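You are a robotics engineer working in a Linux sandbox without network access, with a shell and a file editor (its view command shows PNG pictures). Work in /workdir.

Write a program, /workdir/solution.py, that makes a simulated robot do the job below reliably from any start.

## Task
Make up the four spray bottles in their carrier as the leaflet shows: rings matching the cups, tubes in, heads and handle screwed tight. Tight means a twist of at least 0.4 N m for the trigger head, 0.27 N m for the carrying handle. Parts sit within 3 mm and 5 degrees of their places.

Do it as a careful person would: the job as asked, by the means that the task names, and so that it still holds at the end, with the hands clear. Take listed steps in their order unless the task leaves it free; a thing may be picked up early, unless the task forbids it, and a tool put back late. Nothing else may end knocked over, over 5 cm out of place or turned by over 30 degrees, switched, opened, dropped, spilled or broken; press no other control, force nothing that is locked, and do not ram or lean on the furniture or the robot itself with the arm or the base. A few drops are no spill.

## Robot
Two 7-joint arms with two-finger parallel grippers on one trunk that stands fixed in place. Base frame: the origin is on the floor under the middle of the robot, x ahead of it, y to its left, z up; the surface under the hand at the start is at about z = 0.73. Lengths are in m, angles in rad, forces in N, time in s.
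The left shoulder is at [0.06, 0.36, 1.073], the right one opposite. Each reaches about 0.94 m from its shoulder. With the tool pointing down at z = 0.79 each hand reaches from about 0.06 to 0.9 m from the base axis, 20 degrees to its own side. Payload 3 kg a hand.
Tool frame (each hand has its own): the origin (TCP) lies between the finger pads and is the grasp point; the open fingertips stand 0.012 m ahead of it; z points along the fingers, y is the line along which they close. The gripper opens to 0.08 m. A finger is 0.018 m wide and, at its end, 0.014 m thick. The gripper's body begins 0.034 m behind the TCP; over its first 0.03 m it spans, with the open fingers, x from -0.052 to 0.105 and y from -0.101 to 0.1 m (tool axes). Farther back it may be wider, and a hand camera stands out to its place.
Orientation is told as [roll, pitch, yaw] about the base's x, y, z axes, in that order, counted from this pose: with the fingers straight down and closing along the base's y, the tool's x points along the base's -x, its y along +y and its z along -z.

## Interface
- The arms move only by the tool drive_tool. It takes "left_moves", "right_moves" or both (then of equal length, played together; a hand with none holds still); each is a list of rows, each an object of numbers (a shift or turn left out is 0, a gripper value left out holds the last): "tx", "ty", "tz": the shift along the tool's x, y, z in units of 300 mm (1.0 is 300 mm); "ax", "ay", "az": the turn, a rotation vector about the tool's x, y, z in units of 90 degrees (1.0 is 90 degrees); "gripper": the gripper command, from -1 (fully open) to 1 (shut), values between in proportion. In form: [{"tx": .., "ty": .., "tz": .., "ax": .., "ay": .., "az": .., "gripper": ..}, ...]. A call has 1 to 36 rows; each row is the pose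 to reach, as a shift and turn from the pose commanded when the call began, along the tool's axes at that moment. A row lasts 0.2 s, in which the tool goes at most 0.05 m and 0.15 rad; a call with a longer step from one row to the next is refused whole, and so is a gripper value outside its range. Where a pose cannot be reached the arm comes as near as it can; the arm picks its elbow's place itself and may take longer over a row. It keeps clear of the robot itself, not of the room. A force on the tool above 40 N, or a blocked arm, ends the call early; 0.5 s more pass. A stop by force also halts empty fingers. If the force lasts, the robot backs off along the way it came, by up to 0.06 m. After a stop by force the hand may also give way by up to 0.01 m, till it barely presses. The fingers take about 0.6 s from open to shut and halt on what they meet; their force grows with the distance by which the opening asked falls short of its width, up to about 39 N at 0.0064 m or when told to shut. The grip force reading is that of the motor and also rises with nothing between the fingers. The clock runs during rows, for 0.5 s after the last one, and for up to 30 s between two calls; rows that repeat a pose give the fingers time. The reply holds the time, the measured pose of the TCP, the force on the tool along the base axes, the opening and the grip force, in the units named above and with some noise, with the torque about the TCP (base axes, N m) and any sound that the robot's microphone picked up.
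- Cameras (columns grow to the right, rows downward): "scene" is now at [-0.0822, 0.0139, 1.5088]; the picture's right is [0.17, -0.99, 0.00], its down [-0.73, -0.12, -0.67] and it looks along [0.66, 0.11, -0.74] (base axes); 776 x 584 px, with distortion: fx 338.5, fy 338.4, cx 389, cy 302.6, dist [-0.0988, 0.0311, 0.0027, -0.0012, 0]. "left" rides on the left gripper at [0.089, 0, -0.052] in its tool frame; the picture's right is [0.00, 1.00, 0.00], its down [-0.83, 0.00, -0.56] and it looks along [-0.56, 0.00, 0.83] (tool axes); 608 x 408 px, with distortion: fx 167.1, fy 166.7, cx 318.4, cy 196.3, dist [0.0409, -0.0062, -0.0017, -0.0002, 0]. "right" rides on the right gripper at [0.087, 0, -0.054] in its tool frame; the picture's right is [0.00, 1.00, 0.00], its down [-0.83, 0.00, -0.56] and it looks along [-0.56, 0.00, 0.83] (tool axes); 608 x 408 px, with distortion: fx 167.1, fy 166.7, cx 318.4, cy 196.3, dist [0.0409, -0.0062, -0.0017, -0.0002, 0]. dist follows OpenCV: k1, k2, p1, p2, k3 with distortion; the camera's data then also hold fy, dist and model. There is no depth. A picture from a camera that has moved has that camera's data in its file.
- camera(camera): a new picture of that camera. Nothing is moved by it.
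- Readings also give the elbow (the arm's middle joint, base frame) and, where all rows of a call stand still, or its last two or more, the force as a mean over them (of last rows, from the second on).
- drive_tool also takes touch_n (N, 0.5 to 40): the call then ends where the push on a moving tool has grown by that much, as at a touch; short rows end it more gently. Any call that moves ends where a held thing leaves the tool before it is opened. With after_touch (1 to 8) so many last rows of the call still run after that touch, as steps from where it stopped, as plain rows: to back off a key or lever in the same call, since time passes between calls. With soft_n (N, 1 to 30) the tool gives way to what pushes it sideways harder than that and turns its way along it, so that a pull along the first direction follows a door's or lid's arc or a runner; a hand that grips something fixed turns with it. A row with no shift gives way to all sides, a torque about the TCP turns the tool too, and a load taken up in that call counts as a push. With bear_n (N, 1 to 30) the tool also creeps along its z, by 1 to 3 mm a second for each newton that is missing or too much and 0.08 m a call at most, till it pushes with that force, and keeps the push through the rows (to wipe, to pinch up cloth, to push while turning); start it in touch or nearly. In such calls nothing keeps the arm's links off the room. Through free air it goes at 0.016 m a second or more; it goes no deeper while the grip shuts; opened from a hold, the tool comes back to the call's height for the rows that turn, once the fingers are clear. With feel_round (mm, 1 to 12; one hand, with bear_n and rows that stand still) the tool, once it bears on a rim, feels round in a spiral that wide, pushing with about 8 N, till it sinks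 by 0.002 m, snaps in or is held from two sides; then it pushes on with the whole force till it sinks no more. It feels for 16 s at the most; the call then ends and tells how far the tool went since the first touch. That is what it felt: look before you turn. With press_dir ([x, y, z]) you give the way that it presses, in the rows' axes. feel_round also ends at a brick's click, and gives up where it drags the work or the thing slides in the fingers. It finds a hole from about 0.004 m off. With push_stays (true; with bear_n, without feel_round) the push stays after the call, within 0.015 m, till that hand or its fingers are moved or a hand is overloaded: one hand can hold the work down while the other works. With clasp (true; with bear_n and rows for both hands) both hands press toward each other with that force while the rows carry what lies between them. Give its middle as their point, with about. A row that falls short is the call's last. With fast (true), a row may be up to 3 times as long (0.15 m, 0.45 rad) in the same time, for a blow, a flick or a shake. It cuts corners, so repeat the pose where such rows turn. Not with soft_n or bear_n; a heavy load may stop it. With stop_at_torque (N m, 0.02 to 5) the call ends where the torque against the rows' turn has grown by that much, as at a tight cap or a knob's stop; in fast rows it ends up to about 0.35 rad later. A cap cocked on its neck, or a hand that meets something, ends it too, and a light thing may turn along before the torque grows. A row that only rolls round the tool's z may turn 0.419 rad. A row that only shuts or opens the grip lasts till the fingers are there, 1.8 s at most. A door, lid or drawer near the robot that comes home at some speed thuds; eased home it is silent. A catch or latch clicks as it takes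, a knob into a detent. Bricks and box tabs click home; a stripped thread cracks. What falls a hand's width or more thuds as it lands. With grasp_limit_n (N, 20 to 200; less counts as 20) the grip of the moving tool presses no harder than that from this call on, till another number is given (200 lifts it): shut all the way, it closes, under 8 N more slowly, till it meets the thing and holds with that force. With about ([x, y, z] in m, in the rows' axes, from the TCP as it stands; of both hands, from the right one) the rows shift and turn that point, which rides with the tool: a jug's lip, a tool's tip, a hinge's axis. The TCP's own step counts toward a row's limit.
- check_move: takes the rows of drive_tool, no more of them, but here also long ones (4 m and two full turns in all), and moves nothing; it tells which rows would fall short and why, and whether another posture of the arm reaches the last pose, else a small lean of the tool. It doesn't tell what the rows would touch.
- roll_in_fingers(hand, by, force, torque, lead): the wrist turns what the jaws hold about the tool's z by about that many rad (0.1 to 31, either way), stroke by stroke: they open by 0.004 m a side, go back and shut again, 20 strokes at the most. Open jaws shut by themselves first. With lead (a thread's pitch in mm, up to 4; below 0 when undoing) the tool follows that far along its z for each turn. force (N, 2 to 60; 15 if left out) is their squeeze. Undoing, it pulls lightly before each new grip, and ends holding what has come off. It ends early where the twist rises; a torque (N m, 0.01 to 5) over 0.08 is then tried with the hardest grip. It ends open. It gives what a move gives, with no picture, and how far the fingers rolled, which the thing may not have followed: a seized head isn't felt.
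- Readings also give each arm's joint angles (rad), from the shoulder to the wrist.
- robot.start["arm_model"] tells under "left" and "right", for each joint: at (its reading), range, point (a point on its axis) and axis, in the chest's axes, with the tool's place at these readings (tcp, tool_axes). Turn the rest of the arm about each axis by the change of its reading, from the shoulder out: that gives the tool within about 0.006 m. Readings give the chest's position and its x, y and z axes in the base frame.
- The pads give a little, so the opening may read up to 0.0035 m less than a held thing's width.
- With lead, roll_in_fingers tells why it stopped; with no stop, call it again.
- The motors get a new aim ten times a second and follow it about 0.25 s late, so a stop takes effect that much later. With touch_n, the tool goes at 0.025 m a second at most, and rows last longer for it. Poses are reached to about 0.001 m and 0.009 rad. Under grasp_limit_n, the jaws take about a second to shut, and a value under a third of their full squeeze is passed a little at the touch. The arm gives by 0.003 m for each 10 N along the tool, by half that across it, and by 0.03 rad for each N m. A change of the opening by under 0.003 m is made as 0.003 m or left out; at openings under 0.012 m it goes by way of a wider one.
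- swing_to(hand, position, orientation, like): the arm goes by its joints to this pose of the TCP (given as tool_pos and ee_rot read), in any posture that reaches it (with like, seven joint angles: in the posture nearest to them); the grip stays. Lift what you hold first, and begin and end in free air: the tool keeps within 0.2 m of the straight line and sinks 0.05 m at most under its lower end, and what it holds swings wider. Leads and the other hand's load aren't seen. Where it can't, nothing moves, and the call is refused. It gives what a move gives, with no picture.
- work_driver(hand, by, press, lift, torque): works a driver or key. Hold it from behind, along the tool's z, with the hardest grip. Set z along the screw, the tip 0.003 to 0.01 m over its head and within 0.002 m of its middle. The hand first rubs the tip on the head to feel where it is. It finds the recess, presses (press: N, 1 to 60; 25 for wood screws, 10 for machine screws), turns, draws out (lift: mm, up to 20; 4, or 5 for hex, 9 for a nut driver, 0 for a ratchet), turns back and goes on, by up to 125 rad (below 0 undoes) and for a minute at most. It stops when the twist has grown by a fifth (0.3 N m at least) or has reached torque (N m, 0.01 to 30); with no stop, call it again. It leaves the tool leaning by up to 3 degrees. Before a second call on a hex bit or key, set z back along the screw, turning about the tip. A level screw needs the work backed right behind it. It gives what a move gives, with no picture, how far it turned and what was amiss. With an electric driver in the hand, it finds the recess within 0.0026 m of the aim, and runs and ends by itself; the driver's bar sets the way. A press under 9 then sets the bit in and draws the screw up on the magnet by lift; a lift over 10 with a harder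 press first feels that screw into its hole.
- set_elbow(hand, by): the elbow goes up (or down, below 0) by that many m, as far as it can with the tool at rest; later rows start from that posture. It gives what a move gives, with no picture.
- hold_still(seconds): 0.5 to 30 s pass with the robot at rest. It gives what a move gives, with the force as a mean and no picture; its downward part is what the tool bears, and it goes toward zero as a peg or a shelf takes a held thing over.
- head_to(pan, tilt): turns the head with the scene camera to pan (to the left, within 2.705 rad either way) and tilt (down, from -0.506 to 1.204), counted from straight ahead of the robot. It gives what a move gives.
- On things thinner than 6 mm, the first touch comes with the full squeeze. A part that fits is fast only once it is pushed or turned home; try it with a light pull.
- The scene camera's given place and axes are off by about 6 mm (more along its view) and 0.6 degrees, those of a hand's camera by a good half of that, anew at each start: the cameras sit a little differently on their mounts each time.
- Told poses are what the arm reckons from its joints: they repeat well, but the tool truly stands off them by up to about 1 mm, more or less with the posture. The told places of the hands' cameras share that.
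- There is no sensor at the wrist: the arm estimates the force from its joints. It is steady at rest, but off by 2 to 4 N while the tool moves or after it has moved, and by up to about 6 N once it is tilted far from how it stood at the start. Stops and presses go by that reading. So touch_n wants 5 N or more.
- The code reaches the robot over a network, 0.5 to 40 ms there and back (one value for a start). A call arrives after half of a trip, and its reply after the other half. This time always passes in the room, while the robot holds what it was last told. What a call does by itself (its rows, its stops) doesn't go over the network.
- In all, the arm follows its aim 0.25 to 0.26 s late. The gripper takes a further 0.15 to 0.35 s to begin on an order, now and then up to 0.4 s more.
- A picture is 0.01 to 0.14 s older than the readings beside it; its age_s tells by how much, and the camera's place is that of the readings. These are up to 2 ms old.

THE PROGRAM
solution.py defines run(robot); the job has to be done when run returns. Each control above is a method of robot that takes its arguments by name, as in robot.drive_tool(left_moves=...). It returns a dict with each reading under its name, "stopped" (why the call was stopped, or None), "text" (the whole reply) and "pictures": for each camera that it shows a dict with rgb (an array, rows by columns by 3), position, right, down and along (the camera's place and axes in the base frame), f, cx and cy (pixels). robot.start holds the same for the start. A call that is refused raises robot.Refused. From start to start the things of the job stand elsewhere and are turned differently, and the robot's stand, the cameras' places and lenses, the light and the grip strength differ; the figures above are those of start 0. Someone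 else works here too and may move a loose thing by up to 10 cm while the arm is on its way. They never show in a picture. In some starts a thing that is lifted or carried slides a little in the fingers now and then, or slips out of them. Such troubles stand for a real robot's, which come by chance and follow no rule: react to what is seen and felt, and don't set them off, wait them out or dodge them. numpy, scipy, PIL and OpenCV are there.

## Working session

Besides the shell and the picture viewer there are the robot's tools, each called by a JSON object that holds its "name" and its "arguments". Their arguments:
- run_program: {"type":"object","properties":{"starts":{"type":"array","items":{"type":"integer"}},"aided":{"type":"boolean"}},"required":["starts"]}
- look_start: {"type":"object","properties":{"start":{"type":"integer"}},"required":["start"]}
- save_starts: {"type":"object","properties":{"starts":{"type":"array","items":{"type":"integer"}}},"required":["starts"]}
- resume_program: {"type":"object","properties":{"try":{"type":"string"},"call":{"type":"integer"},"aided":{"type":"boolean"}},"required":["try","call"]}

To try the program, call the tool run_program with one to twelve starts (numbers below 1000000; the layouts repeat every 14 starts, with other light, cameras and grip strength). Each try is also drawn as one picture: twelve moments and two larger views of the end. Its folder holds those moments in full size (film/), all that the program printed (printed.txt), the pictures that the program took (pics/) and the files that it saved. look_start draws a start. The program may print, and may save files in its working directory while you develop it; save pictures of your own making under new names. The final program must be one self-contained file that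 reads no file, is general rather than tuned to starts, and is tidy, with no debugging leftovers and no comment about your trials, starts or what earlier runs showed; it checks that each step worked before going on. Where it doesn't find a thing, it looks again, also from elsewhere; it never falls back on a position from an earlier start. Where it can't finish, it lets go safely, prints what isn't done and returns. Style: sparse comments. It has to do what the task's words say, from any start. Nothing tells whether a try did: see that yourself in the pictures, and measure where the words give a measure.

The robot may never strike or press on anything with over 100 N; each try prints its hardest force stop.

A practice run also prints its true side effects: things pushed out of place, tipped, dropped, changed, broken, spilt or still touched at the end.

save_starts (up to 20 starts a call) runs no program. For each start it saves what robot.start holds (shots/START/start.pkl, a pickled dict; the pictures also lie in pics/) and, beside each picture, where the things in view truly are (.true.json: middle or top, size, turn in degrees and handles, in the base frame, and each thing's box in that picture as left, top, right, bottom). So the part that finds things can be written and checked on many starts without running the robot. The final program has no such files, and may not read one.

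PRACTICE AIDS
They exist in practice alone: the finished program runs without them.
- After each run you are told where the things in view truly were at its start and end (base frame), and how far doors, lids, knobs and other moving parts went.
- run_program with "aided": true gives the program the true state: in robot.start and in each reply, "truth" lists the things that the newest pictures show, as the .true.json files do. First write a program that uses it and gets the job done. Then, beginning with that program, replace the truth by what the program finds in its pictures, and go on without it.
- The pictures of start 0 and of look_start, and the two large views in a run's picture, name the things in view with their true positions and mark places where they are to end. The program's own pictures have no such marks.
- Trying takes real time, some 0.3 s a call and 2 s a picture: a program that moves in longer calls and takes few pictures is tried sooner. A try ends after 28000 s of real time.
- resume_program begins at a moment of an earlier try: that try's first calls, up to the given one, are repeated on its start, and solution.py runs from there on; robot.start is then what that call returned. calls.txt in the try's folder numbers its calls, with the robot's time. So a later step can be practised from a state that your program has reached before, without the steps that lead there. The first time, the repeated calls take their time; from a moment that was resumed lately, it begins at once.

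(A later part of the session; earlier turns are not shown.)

```bash
cd /workdir/dev; cat p4_arm.py; cat rec.py; cat dv.py; cat e2.py; cat show.py
```

```text
def skew(a):
    return np.cross(np.eye(3), a)


class Chain:
    """One arm's kinematics, for many postures at once."""

    def __init__(self, model, chest):
        self.zero, self.range = np.array(model['at']), np.array(model['range'])
        self.points, self.axes = chest(model['point']), unit(np.array(model['axis']) @ chest.R.T)
        self.tool = chest * Pose(model['tcp'], Rotation.from_matrix(np.transpose(model['tool_axes'])).as_matrix())
        self.shoulder = self.points[0]

    def forward(self, q):
        """The tool's place and axes, and the joints' places and axes."""
        p, R = np.zeros((len(q), 3)), np.tile(np.eye(3), (len(q), 1, 1))
        points, axes_ = [], []
        for c, a, t in zip(self.points, self.axes, (q - self.zero).T[..., None, None]):
            points.append(p + R @ c)
            axes_.append(R @ a)
            K = skew(a)
            R = R @ (np.eye(3) + np.sin(t) * K + (1 - np.cos(t)) * (K @ K))
            p = points[-1] - R @ c
        return p + R @ self.tool.p, R @ self.tool.R, np.stack(points, 1), np.stack(axes_, 1)

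    def solve(self, p, R, q, steps=30, rest=None, margin=0.05):
        q = np.array(np.broadcast_to(q, (len(p), 7)))
        lo, hi = self.range[:, 0] + margin, self.range[:, 1] - margin
        lo[3] = 0.7
        for i in range(steps + 1):
            tp, tR, points, ax = self.forward(q)
            e = np.c_[p - tp, 0.3 * Rotation.from_matrix(R @ tR.transpose(0, 2, 1)).as_rotvec()]
            if i == steps:
                return q, np.linalg.norm(e, axis=1)
            J = np.concatenate([np.cross(ax, tp[:, None] - points), 0.3 * ax], 2)
            pull = 0 * q if rest is None or i > steps - 5 else 0.2 * (rest - q)
            e = e - np.einsum('nj,njk->nk', pull, J)
            dq = pull + (J @ np.linalg.solve(J.transpose(0, 2, 1) @ J + 1e-4 * np.eye(6), e[..., None]))[..., 0]
            q = np.clip(q + dq / np.maximum(1, abs(dq).max(1, keepdims=True) / 0.4), lo, hi)


def eased(path, pace=1.0):
    """Rows along a chain of poses, starting and ending gently."""
    cost = [max(norm(b.p - a.p) / .046, norm(rotvec(b.R @ a.R.T)) / .138) / pace + 1e-6 for a, b in zip(path, path[1:])]
    ends = np.r_[0, np.cumsum(cost)]
    steps = np.r_[.6, np.ones(max(0, int(np.ceil(ends[-1] - 1.2)))), .45, .15] if ends[-1] > .3 else np.ones(1)
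    marks = np.interp(np.cumsum(steps) / steps.sum() * ends[-1], ends, np.arange(len(path)))
    return [path[i].toward(path[i + 1], m - i) for m in marks for i in [min(int(m), len(path) - 2)]]


def as_rows(start, poses):
    rows, last = [], np.zeros(3)
    for pose in poses:
        step = start.inv() * pose
        w = rotvec(step.R)
        last = min((w, w - 2 * np.pi * unit(w)), key=lambda v: norm(v - last))
        rows.append(dict(zip(('tx', 'ty', 'tz', 'ax', 'ay', 'az'), map(float, np.r_[step.p / .3, last / (np.pi / 2)]))))
    return rows


class Link:
    """The robot with its newest readings."""

    def __init__(self, robot):
        self.robot, self.reading = robot, robot.start

    def call(self, control, **arguments):
        self.reading = getattr(self.robot, control)(**arguments)
        return self.reading['stopped']

    def picture(self, camera):
        return self.robot.camera(camera=camera)['pictures'][camera]


class Hand:
    def __init__(self, link, side):
        start = link.robot.start
        self.link, self.side, self.sign = link, side, 1 if side == 'left' else -1
        self.chain = Chain(start['arm_model'][side], Pose(start['chest position'], np.transpose(start['chest axes'])))
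        self.mount = np.zeros(6)

    def read(self, name):
        return np.array(self.link.reading[f'{self.side}_{name}'], float)

    @property
    def pose(self):
        return Pose(self.read('tool_pos'), Rotation.from_euler('xyz', self.read('ee_rot')).as_matrix() @ DOWN)

    @property
    def joints(self):
        return self.read('joint angles')

    @property
    def gap(self):
        return float(self.read('finger_gap'))

    def off(self, goal):
        return max(norm(goal.p - self.pose.p), .1 * norm(rotvec(goal.R @ self.pose.R.T)))

    def drive(self, poses, gap=None, **options):
        """Plays one pose a row; gives why it stopped, if it did."""
        for i in range(0, len(poses), 36):
            rows = as_rows(self.pose if i == 0 else poses[i - 1], poses[i:i + 36])
            if gap is not None:
                rows = [dict(row, gripper=float(np.clip(1 - 2 * gap / WIDEST, -1, 1))) for row in rows]
            stopped = self.link.call('drive_tool', **{self.side + '_moves': rows}, **options)
            if stopped or (i + 36 < len(poses) and self.off(poses[i + 35]) > .02):
                return stopped or 'fell short'

    def line(self, goal, within=.0015, pace=1.0, **options):
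        """Goes straight to the pose, and corrects what is left."""
        for _ in range(3):
            stopped = self.drive(eased([self.pose, goal], pace), **options)
            if stopped or self.off(goal) < within:
                return stopped

    def grip(self, gap):
        self.drive([self.pose], gap)
        return self.gap

    def reaches(self, poses):
        return 'short' not in self.link.robot.check_move(**{self.side + '_moves': as_rows(self.pose, poses)})['text']

    def look(self):
        shade = [block((-.03, .024), (-.11, .11), (-.13, -.032))] + fingers(self.gap, .0008)
        return View(self.link.picture(self.side), self.mount, [(self.pose, shade)])


import pickle
SHOTS=[]
_picture=Link.picture
def _rec(self,camera):
    r=self.robot.camera(camera=camera); pic=dict(r['pictures'][camera]); rd=self.reading
    pic.update(cam=camera,truth=r.get('truth'),tag=TAG[0],t=rd['t'],reading={k:v for k,v in rd.items() if k not in('pictures','arm_model','text','truth')})
    if camera!='scene':
        pic['pose']=(np.array(rd[camera+'_tool_pos']),Rotation.from_euler('xyz',rd[camera+'_ee_rot']).as_matrix()@DOWN); pic['gap']=rd[camera+'_finger_gap']
    pickle.dump(pic,open('shots.pkl','ab')); SHOTS.append(pic)
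    return pic
TAG=['']
Link.picture=_rec
np.set_printoptions(precision=4,suppress=True,linewidth=200)
import os
os.environ['OMP_NUM_THREADS']='1'; os.environ['OPENBLAS_NUM_THREADS']='1'
import glob,pickle,json,time,sys
for f in sorted(glob.glob('/workdir/dev/p[0-9]*_*.py')): exec(compile(open(f).read(),f,'exec'))
np.set_printoptions(precision=4,suppress=True,linewidth=200)
CAR={0:(.65,.05),1:(.65,.05),2:(.6,.05),6:(.6,.05),3:(.75,-.05),4:(.65,0),5:(.7,0),7:(.55,.05),8:(.5,0),9:(.6,-.1),12:(.6,-.1),10:(.65,-.05),11:(.65,-.05),13:(.75,0)}
def load(run):
    f=open(glob.glob(f'/workdir/runs/{run}*')[0]+'/shots.pkl','rb'); out=[]
    while True:
        try: x=pickle.load(f)
        except EOFError: return out
        out+=x if isinstance(x,list) else [x]
def overlay(v,uv,sc=4,pad=12,flip=False,size=None,text=None):
    if not isinstance(uv,list): uv=[uv]
    a=np.vstack(uv)
    b=[max(0,int(a[:,0].min())-pad),max(0,int(a[:,1].min())-pad),min(int(v.size[0]),int(a[:,0].max())+pad),min(int(v.size[1]),int(a[:,1].max())+pad)] if len(a) else [0,0,608,408]
    if b[2]-b[0]<5 or b[3]-b[1]<5: b=[0,0,608,408]
    if size: sc=size/max(b[2]-b[0],b[3]-b[1])
    im=cv2.resize(np.clip(v.rgb[b[1]:b[3],b[0]:b[2],::-1]*1.25,0,255).astype(np.uint8),None,fx=sc,fy=sc,interpolation=cv2.INTER_CUBIC)
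    cols=[(0,255,255),(255,0,255),(255,255,0),(0,0,255)]
    for i,u in enumerate(uv):
        for q in np.clip((u-b[:2]+0.5)*sc-0.5,-999,9999): cv2.circle(im,(int(round(q[0]*16)),int(round(q[1]*16))),14,cols[i%4],-1,cv2.LINE_AA,4)
    im=im[::-1,::-1].copy() if flip else im
    if text: cv2.putText(im,text,(3,14),0,0.45,(0,255,255),1,cv2.LINE_AA)
    return im
def tile(ims,cols,name='/workdir/dev/a.png'):
    H=max(i.shape[0] for i in ims); W=max(i.shape[1] for i in ims)
    ims=[cv2.copyMakeBorder(i,0,H-i.shape[0],0,W-i.shape[1],0) for i in ims]
    while len(ims)%cols: ims.append(ims[0]*0)
    cv2.imwrite(name,np.vstack([np.hstack(ims[i:i+cols]) for i in range(0,len(ims),cols)]))
def fit_shape(x,sigma,sights,reaches,verbose=True):
    """like fit, but solids may depend on x: residual by nearest outline point"""
    x=np.array(x,float); sigma=np.array(sigma,float); mean=x.copy()
    for reach in reaches:
        marks=[]
        for view,pose,solids,others in sights(x):
            P,uv,n,col=contour(view,pose,solids,others); off,ok=find_edges(view,uv,n,col,reach)
            P=P[ok]
            # bind each point to the closest hull edge of its solid, or to a bore circle
            binds=[]
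            best=np.full(len(P),1e9); B=np.zeros((len(P),4))
            for k,s in enumerate(solids):
                a=s.verts[s.edges[:,2]]; d=s.verts[s.edges[:,3]]-a
                t=np.clip(np.einsum('pej,ej->pe',P[:,None]-a,d)/np.sum(d*d,1),0,1); dist=np.linalg.norm(a+t[...,None]*d-P[:,None],axis=2); j=dist.argmin(1) if len(P) else np.zeros(0,int); r=np.arange(len(P)); m=dist[r,j]<best
                best[m]=dist[r,j][m]; B[m]=np.c_[np.full(len(P),k),s.edges[j,2],s.edges[j,3],t[r,j]][m]
                if s.bore:
                    for w in (1,2):
                        dd=np.hypot(np.hypot(P[:,0],P[:,1])-s.bore[0],P[:,2]-s.bore[w]); m=dd<best; best[m]=dd[m]; B[m]=np.c_[np.full(len(P),k),np.full(len(P),-w),np.zeros(len(P)),np.arctan2(P[:,1],P[:,0])][m]
            marks.append((B,n[ok],(uv+off[:,None]*n)[ok]))
        def misses(y,split=False):
            out=[]
            for (view,pose,solids,_),(B,n,e) in zip(sights(y),marks):
                P=np.zeros((len(B),3))
                for k,s in enumerate(solids):
                    m=(B[:,0]==k)&(B[:,1]>=0); b=B[m]; P[m]=s.verts[b[:,1].astype(int)]*(1-b[:,3:])+s.verts[b[:,2].astype(int)]*b[:,3:]
                    for w in (1,2):
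                        m=(B[:,0]==k)&(B[:,1]==-w)
                        if m.any(): P[m]=np.c_[s.bore[0]*np.cos(B[m,3]),s.bore[0]*np.sin(B[m,3]),np.full(m.sum(),s.bore[w])]
                out.append(np.sum((view.project(pose(P))-e)*n,1))
            return out if split else np.concatenate(out)
        r=misses(x); J=np.stack([(misses(x+1e-3*sigma*e)-r)/1e-3 for e in np.eye(len(x))],1); step=np.zeros(len(x))
        for scale in np.geomspace(reach,max(.4,reach/4),5):
            w=1/(1+((r+J@step)/scale)**2)/(4*max(.4,reach/4)**2); H=J.T@(J*w[:,None])+np.eye(len(x)); step=-np.linalg.solve(H,J.T@(w*r)+(x-mean)/sigma)
        x=x+step*sigma; r=misses(x)
        if verbose: print(reach,len(r),'med',round(np.median(abs(r)),3),'in',round(np.mean(abs(r)<.8),2))
    sights(x)
    return x,sigma*np.sqrt(np.diag(np.linalg.inv(H))),misses(x,True),marks
def run(robot):
    import time
    link=Link(robot); L,R=Hand(link,'left'),Hand(link,'right')
    T={}
    for x in robot.start['truth']: T[tuple(x['centre'])]=x
    for h in (L,R):
        h.line(Pose(level(h.pose.p,1.15),DOWN),gap=.08); h.line(Pose([.3,.36*h.sign,1.22],DOWN))
    link.picture('scene')
    for x in SHOTS[-1]['truth']: T[tuple(x['centre'])]=x
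    tubes=np.array([x['centre'] for x in T.values() if 'tube' in x['name']])
    c=vec(tubes[:,0].mean()-.0913,tubes[:,1].mean()+.28,0)
    def view(h,eye,yaw,pitch,tag):
        Rt=rot(Z*yaw*DEG)@rot(Y*pitch*DEG)@DOWN; P=Pose(eye-Rt@LENS.p,Rt)
        h.line(P); TAG[0]=tag; h.look()
        if h.off(P)>.003: print('short',tag,h.off(P))
    for h in (R,L):
        h.line(Pose(c+[-.05,0,1.1],DOWN))
        view(h,c+[-.08,0,.99],0,0,'cal'); view(h,c+[-.03,-.08,1.0],70,0,'cal'); view(h,c+[-.03,.08,1.0],-70,0,'cal')
        h.line(Pose(c+[-.05,0,1.1],DOWN))
        if h is R:
            view(h,c+[-.14,-.28,1.05],0,15,'survey'); view(h,c+[0,-.28,1.02],0,0,'tubes')
        else:
            view(h,c+[-.14,.22,1.15],0,10,'survey'); view(h,c+[-.02,.42,1.15],0,10,'survey')
            for x in T.values():
                if 'bottle' in x['name'] and x['tilt']>45:
                    p=np.array(x['centre']); view(h,level(p,1.12)-[.1,0,0],0,0,'lying'); view(h,level(p,1.03)-[.06,0,0],0,0,'lying') if norm((p-c-[.05,.385,0])[:2])>.17 else 0
                    h.line(Pose(level(h.pose.p,1.1),DOWN))
        h.line(Pose(level(h.pose.p,1.15),DOWN)); h.line(Pose([.3,.36*h.sign,1.22],DOWN))
    TAG[0]='scene2'
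    link.call('head_to',pan=.3,tilt=.85); link.picture('scene')
import pickle,cv2,numpy as np,sys
# show.py run idx,idx,... [cols] [scale] [flip]
run=sys.argv[1]
import glob
d=glob.glob(f'runs/{run}*')[0]
f=open(d+'/shots.pkl','rb'); sh=[]
while True:
    try: x=pickle.load(f)
    except EOFError: break
    sh+=x if isinstance(x,list) else [x]
idx=range(len(sh)) if sys.argv[2]=='all' else [int(i) for i in sys.argv[2].split(',')]
cols=int(sys.argv[3]) if len(sys.argv)>3 else 2
sc=float(sys.argv[4]) if len(sys.argv)>4 else 1
flip=len(sys.argv)>5 and sys.argv[5]=='1'
crop=[int(v) for v in sys.argv[6].split(',')] if len(sys.argv)>6 else None
ims=[]
for i in idx:
    im=np.ascontiguousarray(sh[i]['rgb'][:,:,::-1])
    if crop: im=im[crop[1]:crop[3],crop[0]:crop[2]]
    if flip and sh[i]['cam']!='scene': im=im[::-1,::-1]
    im=cv2.resize(im,None,fx=sc,fy=sc,interpolation=cv2.INTER_CUBIC)
    cv2.putText(im,f"{i} {sh[i].get('tag','')}",(5,18),0,0.55,(0,255,255),1,cv2.LINE_AA); ims.append(im)
H=max(i.shape[0] for i in ims); W=max(i.shape[1] for i in ims)
ims=[cv2.copyMakeBorder(i,0,H-i.shape[0],0,W-i.shape[1],0) for i in ims]
while len(ims)%cols: ims.append(ims[0]*0)
cv2.imwrite('dev/a.png',np.vstack([np.hstack(ims[i:i+cols]) for i in range(0,len(ims),cols)]))
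```

```bash
cd /workdir; cat dev/things.txt | cut -c1-200; python3 dev/show.py 018_start3 0,1,2,4,5,9,10,11 2 1 1
```

```text
--- 0
   blue neck ring [0.501, 0.149, 0.747] [0.042, 0.042, 0.013] -127.0 0 {}
   clear bottle [0.422, 0.209, 0.816] [0.054, 0.054, 0.15] 177.0 0 {}
   clear bottle [0.498, 0.268, 0.816] [0.054, 0.054, 0.15] 179.0 0 {}
   clear bottle [0.71, 0.24, 0.816] [0.054, 0.054, 0.15] -90.0 0 {}
   clear bottle [0.869, 0.319, 0.756] [0.054, 0.054, 0.15] -97.0 90 {}
   dip tube [0.729, -0.252, 0.818] [0.023, 0.023, 0.154] -90.0 1 {}
   dip tube [0.73, -0.308, 0.818] [0.023, 0.023, 0.154] -90.0 0 {}
   dip tube [0.73, -0.197, 0.818] [0.023, 0.023, 0.154] -90.0 0 {}
   dip tube [0.731, -0.143, 0.818] [0.023, 0.023, 0.154] -90.0 1 {}
   green neck ring [0.612, 0.324, 0.747] [0.042, 0.042, 0.013] -129.0 0 {}
   red neck ring [0.423, 0.433, 0.747] [0.042, 0.042, 0.013] 9.0 0 {}
   trigger head [0.426, -0.205, 0.753] [0.079, 0.032, 0.06] 106.0 96 {}
   trigger head [0.44, -0.088, 0.754] [0.079, 0.032, 0.06] 53.0 99 {}
   trigger head [0.525, -0.088, 0.754] [0.079, 0.032, 0.06] 158.0 99 {}
   trigger head [0.539, -0.265, 0.754] [0.079, 0.032, 0.06] 69.0 99 {}
   yellow neck ring [0.449, 0.359, 0.747] [0.042, 0.042, 0.013] 85.0 0 {}
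--- 1
   blue neck ring [0.486, 0.301, 0.747] [0.042, 0.042, 0.013] 41.0 0 {}
   clear bottle [0.44, 0.414, 0.816] [0.054, 0.054, 0.15] 85.0 0 {}
   clear bottle [0.562, 0.35, 0.816] [0.054, 0.054, 0.15] -83.0 0 {}
   clear bottle [0.723, 0.197, 0.816] [0.054, 0.054, 0.15] 59.0 0 {}
   clear bottle [0.739, 0.379, 0.816] [0.054, 0.054, 0.15] -169.0 0 {}
   dip tube [0.729, -0.251, 0.818] [0.023, 0.023, 0.154] -90.0 1 {}
   dip tube [0.73, -0.307, 0.818] [0.023, 0.023, 0.154] -90.0 0 {}
   dip tube [0.73, -0.197, 0.818] [0.023, 0.023, 0.154] -90.0 0 {}
   dip tube [0.731, -0.143, 0.818] [0.023, 0.023, 0.154] -90.0 1 {}
   green neck ring [0.598, 0.233, 0.747] [0.042, 0.042, 0.013] 32.0 0 {}
   red neck ring [0.425, 0.107, 0.747] [0.042, 0.042, 0.013] -72.0 0 {}
   trigger head [0.498, -0.379, 0.75] [0.079, 0.032, 0.06] 72.0 97 {}
   trigger head [0.501, -0.055, 0.754] [0.079, 0.032, 0.06] -7.0 99 {}
   trigger head [0.513, -0.122, 0.754] [0.079, 0.032, 0.06] -7.0 99 {}
   trigger head [0.612, -0.097, 0.754] [0.079, 0.032, 0.06] -79.0 99 {}
   yellow neck ring [0.547, 0.458, 0.747] [0.042, 0.042, 0.013] 74.0 0 {}
--- 2
   blue neck ring [0.49, 0.492, 0.745] [0.042, 0.042, 0.013] -96.0 26 {}
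   clear bottle [0.483, 0.228, 0.816] [0.054, 0.054, 0.15] -105.0 0 {}
   clear bottle [0.583, 0.333, 0.816] [0.054, 0.054, 0.15] -54.0 0 {}
   clear bottle [0.641, 0.21, 0.816] [0.054, 0.054, 0.15] -105.0 0 {}
   clear bottle [0.829, 0.426, 0.757] [0.054, 0.054, 0.15] -84.0 90 {}
   dip tube [0.679, -0.252, 0.818] [0.023, 0.023, 0.154] -90.0 1 {}
   dip tube [0.68, -0.308, 0.818] [0.023, 0.023, 0.154] -90.0 0 {}
   dip tube [0.68, -0.197, 0.818] [0.023, 0.023, 0.154] -90.0 0 {}
   dip tube [0.681, -0.143, 0.818] [0.023, 0.023, 0.154] -90.0 1 {}
   green neck ring [0.359, 0.404, 0.744] [0.042, 0.042, 0.013] 5.0 22 {}
   red neck ring [0.415, 0.514, 0.736] [0.042, 0.042, 0.013] 67.0 0 {}
   trigger head [0.455, 0.035, 0.754] [0.079, 0.032, 0.06] -3.0 92 {}
   trigger head [0.489, -0.262, 0.754] [0.079, 0.032, 0.06] 112.0 99 {}
   trigger head [0.539, -0.398, 0.746] [0.079, 0.032, 0.06] -66.0 97 {}
   trigger head [0.547, -0.099, 0.754] [0.079, 0.032, 0.06] -36.0 99 {}
   yellow neck ring [0.364, 0.273, 0.745] [0.042, 0.042, 0.013] -99.0 27 {}
--- 3
   blue neck ring [0.512, 0.237, 0.744] [0.042, 0.042, 0.013] 27.0 24 {}
   clear bottle [0.523, 0.058, 0.816] [0.054, 0.054, 0.15] -59.0 0 {}
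   clear bottle [0.763, 0.281, 0.816] [0.054, 0.054, 0.15] 81.0 0 {}
   clear bottle [0.824, 0.1, 0.816] [0.054, 0.054, 0.15] -123.0 0 {}
   clear bottle [0.906, 0.245, 0.805] [0.054, 0.054, 0.15] 5.0 0 {}
   dip tube [0.83, -0.408, 0.818] [0.023, 0.023, 0.154] -90.0 0 {}
   dip tube [0.83, -0.352, 0.818] [0.023, 0.023, 0.154] -90.0 0 {}
   dip tube [0.83, -0.297, 0.818] [0.023, 0.023, 0.154] -90.0 0 {}
   dip tube [0.831, -0.243, 0.818] [0.023, 0.023, 0.154] -90.0 1 {}
   green neck ring [0.663, 0.282, 0.747] [0.042, 0.042, 0.013] 43.0 0 {}
   red neck ring [0.737, 0.156, 0.747] [0.042, 0.042, 0.013] -134.0 0 {}
   trigger head [0.538, -0.425, 0.754] [0.079, 0.032, 0.06] 0.0 99 {}
   trigger head [0.552, -0.095, 0.754] [0.079, 0.032, 0.06] -93.0 99 {}
   trigger head [0.662, -0.45, 0.754] [0.079, 0.032, 0.06] -117.0 99 {}
   trigger head [0.753, -0.333, 0.754] [0.079, 0.032, 0.06] 34.0 99 {}
   yellow neck ring [0.666, 0.357, 0.747] [0.042, 0.042, 0.013] -58.0 0 {}
--- 4
   blue neck ring [0.462, 0.061, 0.747] [0.042, 0.042, 0.013] 156.0 0 {}
   clear bottle [0.486, 0.31, 0.816] [0.054, 0.054, 0.15] -176.0 0 {}
   clear bottle [0.583, 0.365, 0.816] [0.054, 0.054, 0.15] 179.0 0 {}
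   clear bottle [0.678, 0.236, 0.816] [0.054, 0.054, 0.15] 32.0 0 {}
   clear bottle [0.789, 0.362, 0.805] [0.054, 0.054, 0.15] -55.0 0 {}
   dip tube [0.729, -0.301, 0.818] [0.023, 0.023, 0.154] -90.0 1 {}
   dip tube [0.73, -0.358, 0.818] [0.023, 0.023, 0.154] -90.0 0 {}
   dip tube [0.73, -0.247, 0.818] [0.023, 0.023, 0.154] -90.0 0 {}
   dip tube [0.731, -0.193, 0.818] [0.023, 0.023, 0.154] -90.0 1 {}
   green neck ring [0.606, 0.462, 0.736] [0.042, 0.042, 0.013] -3.0 0 {}
   red neck ring [0.472, 0.21, 0.747] [0.042, 0.042, 0.013] -177.0 0 {}
   trigger head [0.423, -0.092, 0.752] [0.079, 0.032, 0.06] -61.0 108 {}
   trigger head [0.499, -0.306, 0.754] [0.079, 0.032, 0.06] -47.0 99 {}
   trigger head [0.602, -0.163, 0.754] [0.079, 0.032, 0.06] -62.0 99 {}
   trigger head [0.644, -0.429, 0.75] [0.079, 0.032, 0.06] 95.0 90 {}
   yellow neck ring [0.495, 0.424, 0.747] [0.042, 0.042, 0.013] -54.0 0 {}
--- 5
   blue neck ring [0.651, 0.175, 0.747] [0.042, 0.042, 0.013] 77.0 0 {}
   clear bottle [0.537, 0.378, 0.816] [0.054, 0.054, 0.15] 75.0 0 {}
   clear bottle [0.67, 0.259, 0.816] [0.054, 0.054, 0.15] 94.0 0 {}
   clear bottle [0.73, 0.174, 0.816] [0.054, 0.054, 0.15] -82.0 0 {}
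   clear bottle [0.843, 0.303, 0.805] [0.054, 0.054, 0.15] 120.0 0 {}
   dip tube [0.78, -0.358, 0.818] [0.023, 0.023, 0.154] -90.0 0 {}
   dip tube [0.78, -0.302, 0.818] [0.023, 0.023, 0.154] -90.0 0 {}
   dip tube [0.78, -0.247, 0.818] [0.023, 0.023, 0.154] -90.0 0 {}
   dip tube [0.781, -0.193, 0.818] [0.023, 0.023, 0.154] -90.0 1 {}
   green neck ring [0.531, 0.188, 0.747] [0.042, 0.042, 0.013] -176.0 0 {}
   red neck ring [0.638, 0.396, 0.747] [0.042, 0.042, 0.013] -21.0 0 {}
   trigger head [0.464, -0.266, 0.749] [0.079, 0.032, 0.06] 123.0 84 {}
   trigger head [0.529, -0.015, 0.754] [0.079, 0.032, 0.06] -87.0 99 {}
   trigger head [0.603, -0.283, 0.754] [0.079, 0.032, 0.06] 31.0 99 {}
   trigger head [0.634, -0.383, 0.754] [0.079, 0.032, 0.06] -79.0 99 {}
   yellow neck ring [0.532, 0.464, 0.736] [0.042, 0.042, 0.013] 97.0 0 {}
--- 6
   blue neck ring [0.465, 0.394, 0.747] [0.042, 0.042, 0.013] -40.0 0 {}
   clear bottle [0.521, 0.597, 0.757] [0.054, 0.054, 0.15] 177.0 90 {}
   clear bottle [0.55, 0.383, 0.816] [0.054, 0.054, 0.15] -74.0 0 {}
   clear bottle [0.663, 0.216, 0.816] [0.054, 0.054, 0.15] 136.0 0 {}
   clear bottle [0.675, 0.376, 0.816] [0.054, 0.054, 0.15] -104.0 0 {}
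   dip tube [0.68, -0.307, 0.818] [0.023, 0.023, 0.154] -90.0 0 {}
   dip tube [0.68, -0.252, 0.818] [0.023, 0.023, 0.154] -90.0 0 {}
   dip tube [0.68, -0.197, 0.818] [0.023, 0.023, 0.154] -90.0 0 {}
   dip tube [0.681, -0.143, 0.818] [0.023, 0.023, 0.154] -90.0 1 {}
   green neck ring [0.435, 0.048, 0.747] [0.042, 0.042, 0.013] 93.0 0 {}
   red neck ring [0.38, 0.413, 0.747] [0.042, 0.042, 0.013] -47.0 0 {}
   trigger head [0.408, -0.207, 0.754] [0.079, 0.032, 0.06] 97.0 99 {}
   trigger head [0.512, -0.344, 0.754] [0.079, 0.032, 0.06] 96.0 99 {}
   trigger head [0.599, -0.288, 0.755] [0.079, 0.032, 0.06] 57.0 99 {}
   trigger head [0.615, -0.395, 0.75] [0.079, 0.032, 0.06] 48.0 107 {}
   yellow neck ring [0.425, 0.124, 0.747] [0.042, 0.042, 0.013] -163.0 0 {}
--- 7
   blue neck ring [0.484, 0.421, 0.747] [0.042, 0.042, 0.013] -44.0 0 {}
   clear bottle [0.364, 0.361, 0.816] [0.054, 0.054, 0.15] 170.0 0 {}
   clear bottle [0.489, 0.23, 0.816] [0.054, 0.054, 0.15] -41.0 0 {}
   clear bottle [0.61, 0.24, 0.816] [0.054, 0.054, 0.15] -90.0 0 {}
   clear bottle [0.774, 0.374, 0.757] [0.054, 0.054, 0.15] 87.0 90 {}
   dip tube [0.63, -0.307, 0.818] [0.023, 0.023, 0.154] -90.0 0 {}
   dip tube [0.631, -0.253, 0.818] [0.023, 0.023, 0.154] -90.0 0 {}
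   dip tube [0.631, -0.197, 0.818] [0.023, 0.023, 0.154] -90.0 0 {}
   dip tube [0.631, -0.143, 0.818] [0.023, 0.023, 0.154] -90.0 1 {}
   green neck ring [0.406, 0.075, 0.747] [0.042, 0.042, 0.013] -91.0 0 {}
   red neck ring [0.33, 0.17, 0.747] [0.042, 0.042, 0.013] 108.0 0 {}
   trigger head [0.333, -0.002, 0.753] [0.079, 0.032, 0.06] -83.0 102 {}
   trigger head [0.348, -0.111, 0.754] [0.079, 0.032, 0.06] 49.0 99 {}
   trigger head [0.479, -0.142, 0.754] [0.079, 0.032, 0.06] -20.0 99 {}
   trigger head [0.501, -0.4, 0.748] [0.079, 0.032, 0.06] -176.0 86 {}
   yellow neck ring [0.414, 0.5, 0.743] [0.042, 0.042, 0.013] -97.0 18 {}
--- 8
   blue neck ring [0.412, 0.237, 0.747] [0.042, 0.042, 0.013] 160.0 0 {}
   clear bottle [0.274, 0.249, 0.816] [0.054, 0.054, 0.15] 17.0 0 {}
   clear bottle [0.44, 0.152, 0.816] [0.054, 0.054, 0.15] 85.0 0 {}
   clear bottle [0.56, 0.19, 0.816] [0.054, 0.054, 0.15] -90.0 0 {}
   clear bottle [0.709, 0.496, 0.757] [0.054, 0.054, 0.15] -80.0 90 {}
   dip tube [0.58, -0.357, 0.818] [0.023, 0.023, 0.154] -90.0 0 {}
   dip tube [0.58, -0.302, 0.818] [0.023, 0.023, 0.154] -90.0 0 {}
   dip tube [0.58, -0.247, 0.818] [0.023, 0.023, 0.154] -90.0 0 {}
   dip tube [0.581, -0.193, 0.818] [0.023, 0.023, 0.154] -90.0 1 {}
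   green neck ring [0.326, 0.018, 0.747] [0.042, 0.042, 0.013] 100.0 0 {}
   red neck ring [0.45, 0.358, 0.747] [0.042, 0.042, 0.013] 167.0 0 {}
   trigger head [0.308, -0.356, 0.754] [0.079, 0.032, 0.06] -76.0 99 {}
   trigger head [0.435, -0.268, 0.754] [0.079, 0.032, 0.06] -1.0 99 {}
   trigger head [0.442, -0.184, 0.754] [0.079, 0.032, 0.06] -70.0 99 {}
   trigger head [0.476, -0.45, 0.744] [0.079, 0.032, 0.06] -54.0 99 {}
   yellow neck ring [0.303, 0.463, 0.736] [0.042, 0.042, 0.013] 104.0 0 {}
--- 9
   blue neck ring [0.431, -0.01, 0.747] [0.042, 0.042, 0.013] -112.0 0 {}
   clear bottle [0.413, 0.136, 0.816] [0.054, 0.054, 0.15] 113.0 0 {}
   clear bottle [0.539, 0.312, 0.816] [0.054, 0.054, 0.15] -77.0 0 {}
   clear bottle [0.681, 0.364, 0.805] [0.054, 0.054, 0.15] -116.0 0 {}
   clear bottle [0.684, 0.198, 0.816] [0.054, 0.054, 0.15] 134.0 0 {}
   dip tube [0.679, -0.401, 0.818] [0.023, 0.023, 0.154] -90.0 1 {}
   dip tube [0.68, -0.347, 0.818] [0.023, 0.023, 0.154] -90.0 0 {}
   dip tube [0.681, -0.458, 0.818] [0.023, 0.023, 0.154] -90.0 0 {}
   dip tube [0.681, -0.293, 0.818] [0.023, 0.023, 0.154] -90.0 1 {}
   green neck ring [0.392, -0.087, 0.747] [0.042, 0.042, 0.013] -21.0 0 {}
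   red neck ring [0.552, 0.053, 0.747] [0.042, 0.042, 0.013] 102.0 0 {}
   trigger head [0.406, -0.495, 0.754] [0.079, 0.032, 0.06] 116.0 99 {}
   trigger head [0.435, -0.299, 0.757] [0.079, 0.032, 0.06] 127.0 97 {}
   trigger head [0.551, -0.345, 0.757] [0.079, 0.032, 0.06] -167.0 97 {}
   trigger head [0.581, -0.248, 0.754] [0.079, 0.032, 0.06] 11.0 99 {}
   yellow neck ring [0.361, 0.295, 0.744] [0.042, 0.042, 0.013] 25.0 23 {}
--- 10
   blue neck ring [0.589, 0.183, 0.747] [0.042, 0.042, 0.013] -141.0 0 {}
   clear bottle [0.43, 0.299, 0.816] [0.054, 0.054, 0.15] -152.0 0 {}
   clear bottle [0.6, 0.497, 0.757] [0.054, 0.054, 0.15] 0.0 90 {}
   clear bottle [0.675, 0.16, 0.816] [0.054, 0.054, 0.15] -90.0 0 {}
   clear bottle [0.788, 0.336, 0.805] [0.054, 0.054, 0.15] -89.0 0 {}
   dip tube [0.729, -0.351, 0.818] [0.023, 0.023, 0.154] -90.0 1 {}
   dip tube [0.73, -0.408, 0.818] [0.023, 0.023, 0.154] -90.0 0 {}
   dip tube [0.73, -0.297, 0.818] [0.023, 0.023, 0.154] -90.0 0 {}
   dip tube [0.731, -0.243, 0.818] [0.023, 0.023, 0.154] -90.0 1 {}
   green neck ring [0.471, -0.028, 0.747] [0.042, 0.042, 0.013] -103.0 0 {}
   red neck ring [0.612, 0.308, 0.747] [0.042, 0.042, 0.013] 178.0 0 {}
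   trigger head [0.431, -0.1, 0.754] [0.079, 0.032, 0.06] -163.0 99 {}
   trigger head [0.48, -0.187, 0.754] [0.079, 0.032, 0.06] 67.0 99 {}
   trigger head [0.548, -0.348, 0.754] [0.079, 0.032, 0.06] -132.0 99 {}
   trigger head [0.584, -0.499, 0.749] [0.079, 0.032, 0.06] -124.0 91 {}
   yellow neck ring [0.505, 0.398, 0.743] [0.042, 0.042, 0.013] 114.0 20 {}
--- 11
   blue neck ring [0.429, -0.134, 0.747] [0.042, 0.042, 0.013] 104.0 0 {}
   clear bottle [0.506, 0.49, 0.757] [0.054, 0.054, 0.15] -176.0 90 {}
   clear bottle [0.508, 0.155, 0.816] [0.054, 0.054, 0.15] -76.0 0 {}
   clear bottle [0.686, 0.137, 0.816] [0.054, 0.054, 0.15] 57.0 0 {}
   clear bottle [0.71, 0.245, 0.816] [0.054, 0.054, 0.15] -90.0 0 {}
   dip tube [0.729, -0.351, 0.818] [0.023, 0.023, 0.154] -90.0 1 {}
   dip tube [0.73, -0.408, 0.818] [0.023, 0.023, 0.154] -90.0 0 {}
   dip tube [0.73, -0.297, 0.818] [0.023, 0.023, 0.154] -90.0 0 {}
   dip tube [0.731, -0.243, 0.818] [0.023, 0.023, 0.154] -90.0 1 {}
   green neck ring [0.415, 0.214, 0.745] [0.042, 0.042, 0.013] 87.0 28 {}
   red neck ring [0.637, 0.255, 0.747] [0.042, 0.042, 0.013] -110.0 0 {}
   trigger head [0.457, -0.252, 0.754] [0.079, 0.032, 0.06] -21.0 99 {}
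   trigger head [0.464, -0.375, 0.754] [0.079, 0.032, 0.06] 35.0 99 {}
   trigger head [0.626, -0.42, 0.756] [0.079, 0.032, 0.06] -88.0 99 {}
   trigger head [0.664, -0.237, 0.754] [0.079, 0.032, 0.06] 101.0 99 {}
   yellow neck ring [0.494, 0.239, 0.747] [0.042, 0.042, 0.013] 92.0 0 {}
--- 12
   blue neck ring [0.366, -0.029, 0.746] [0.042, 0.042, 0.013] 76.0 33 {}
   clear bottle [0.373, 0.426, 0.757] [0.054, 0.054, 0.15] 1.0 90 {}
   clear bottle [0.547, 0.271, 0.816] [0.054, 0.054, 0.15] 140.0 0 {}
   clear bottle [0.66, 0.09, 0.816] [0.054, 0.054, 0.15] -90.0 0 {}
   clear bottle [0.804, 0.174, 0.757] [0.054, 0.054, 0.15] -95.0 90 {}
   dip tube [0.68, -0.458, 0.818] [0.023, 0.023, 0.154] -90.0 0 {}
   dip tube [0.68, -0.402, 0.818] [0.023, 0.023, 0.154] -90.0 0 {}
   dip tube [0.68, -0.347, 0.818] [0.023, 0.023, 0.154] -90.0 0 {}
   dip tube [0.681, -0.293, 0.818] [0.023, 0.023, 0.154] -90.0 1 {}
   green neck ring [0.439, -0.001, 0.747] [0.042, 0.042, 0.013] 138.0 0 {}
   red neck ring [0.421, 0.252, 0.747] [0.042, 0.042, 0.013] -170.0 0 {}
   trigger head [0.396, -0.299, 0.754] [0.079, 0.032, 0.06] -9.0 99 {}
   trigger head [0.399, -0.166, 0.754] [0.079, 0.032, 0.06] 135.0 99 {}
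   trigger head [0.552, -0.489, 0.754] [0.079, 0.032, 0.06] -44.0 99 {}
   trigger head [0.573, -0.284, 0.755] [0.079, 0.032, 0.06] 112.0 99 {}
   yellow neck ring [0.359, 0.175, 0.744] [0.042, 0.042, 0.013] 30.0 21 {}
--- 13
   blue neck ring [0.51, -0.138, 0.744] [0.042, 0.042, 0.013] -17.0 23 {}
   clear bottle [0.623, 0.544, 0.757] [0.054, 0.054, 0.15] -5.0 90 {}
   clear bottle [0.696, 0.383, 0.816] [0.054, 0.054, 0.15] -65.0 0 {}
   clear bottle [0.822, 0.166, 0.816] [0.054, 0.054, 0.15] 78.0 0 {}
   clear bottle [0.834, 0.33, 0.816] [0.054, 0.054, 0.15] 108.0 0 {}
   dip tube [0.829, -0.301, 0.818] [0.023, 0.023, 0.154] -90.0 1 {}
   dip tube [0.83, -0.357, 0.818] [0.023, 0.023, 0.154] -90.0 0 {}
   dip tube [0.83, -0.247, 0.818] [0.023, 0.023, 0.154] -90.0 0 {}
   dip tube [0.831, -0.193, 0.818] [0.023, 0.023, 0.154] -90.0 1 {}
   green neck ring [0.557, -0.04, 0.747] [0.042, 0.042, 0.013] 53.0 0 {}
   red neck ring [0.544, 0.294, 0.747] [0.042, 0.042, 0.013] -36.0 0 {}
   trigger head [0.527, -0.279, 0.758] [0.079, 0.032, 0.06] -126.0 116 {}
   trigger head [0.536, -0.375, 0.754] [0.079, 0.032, 0.06] -150.0 99 {}
   trigger head [0.539, 0.028, 0.754] [0.079, 0.032, 0.06] 15.0 99 {}
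   trigger head [0.71, -0.14, 0.754] [0.079, 0.032, 0.06] 77.0 99 {}
   yellow neck ring [0.706, 0.154, 0.747] [0.042, 0.042, 0.013] -67.0 0 {}
```

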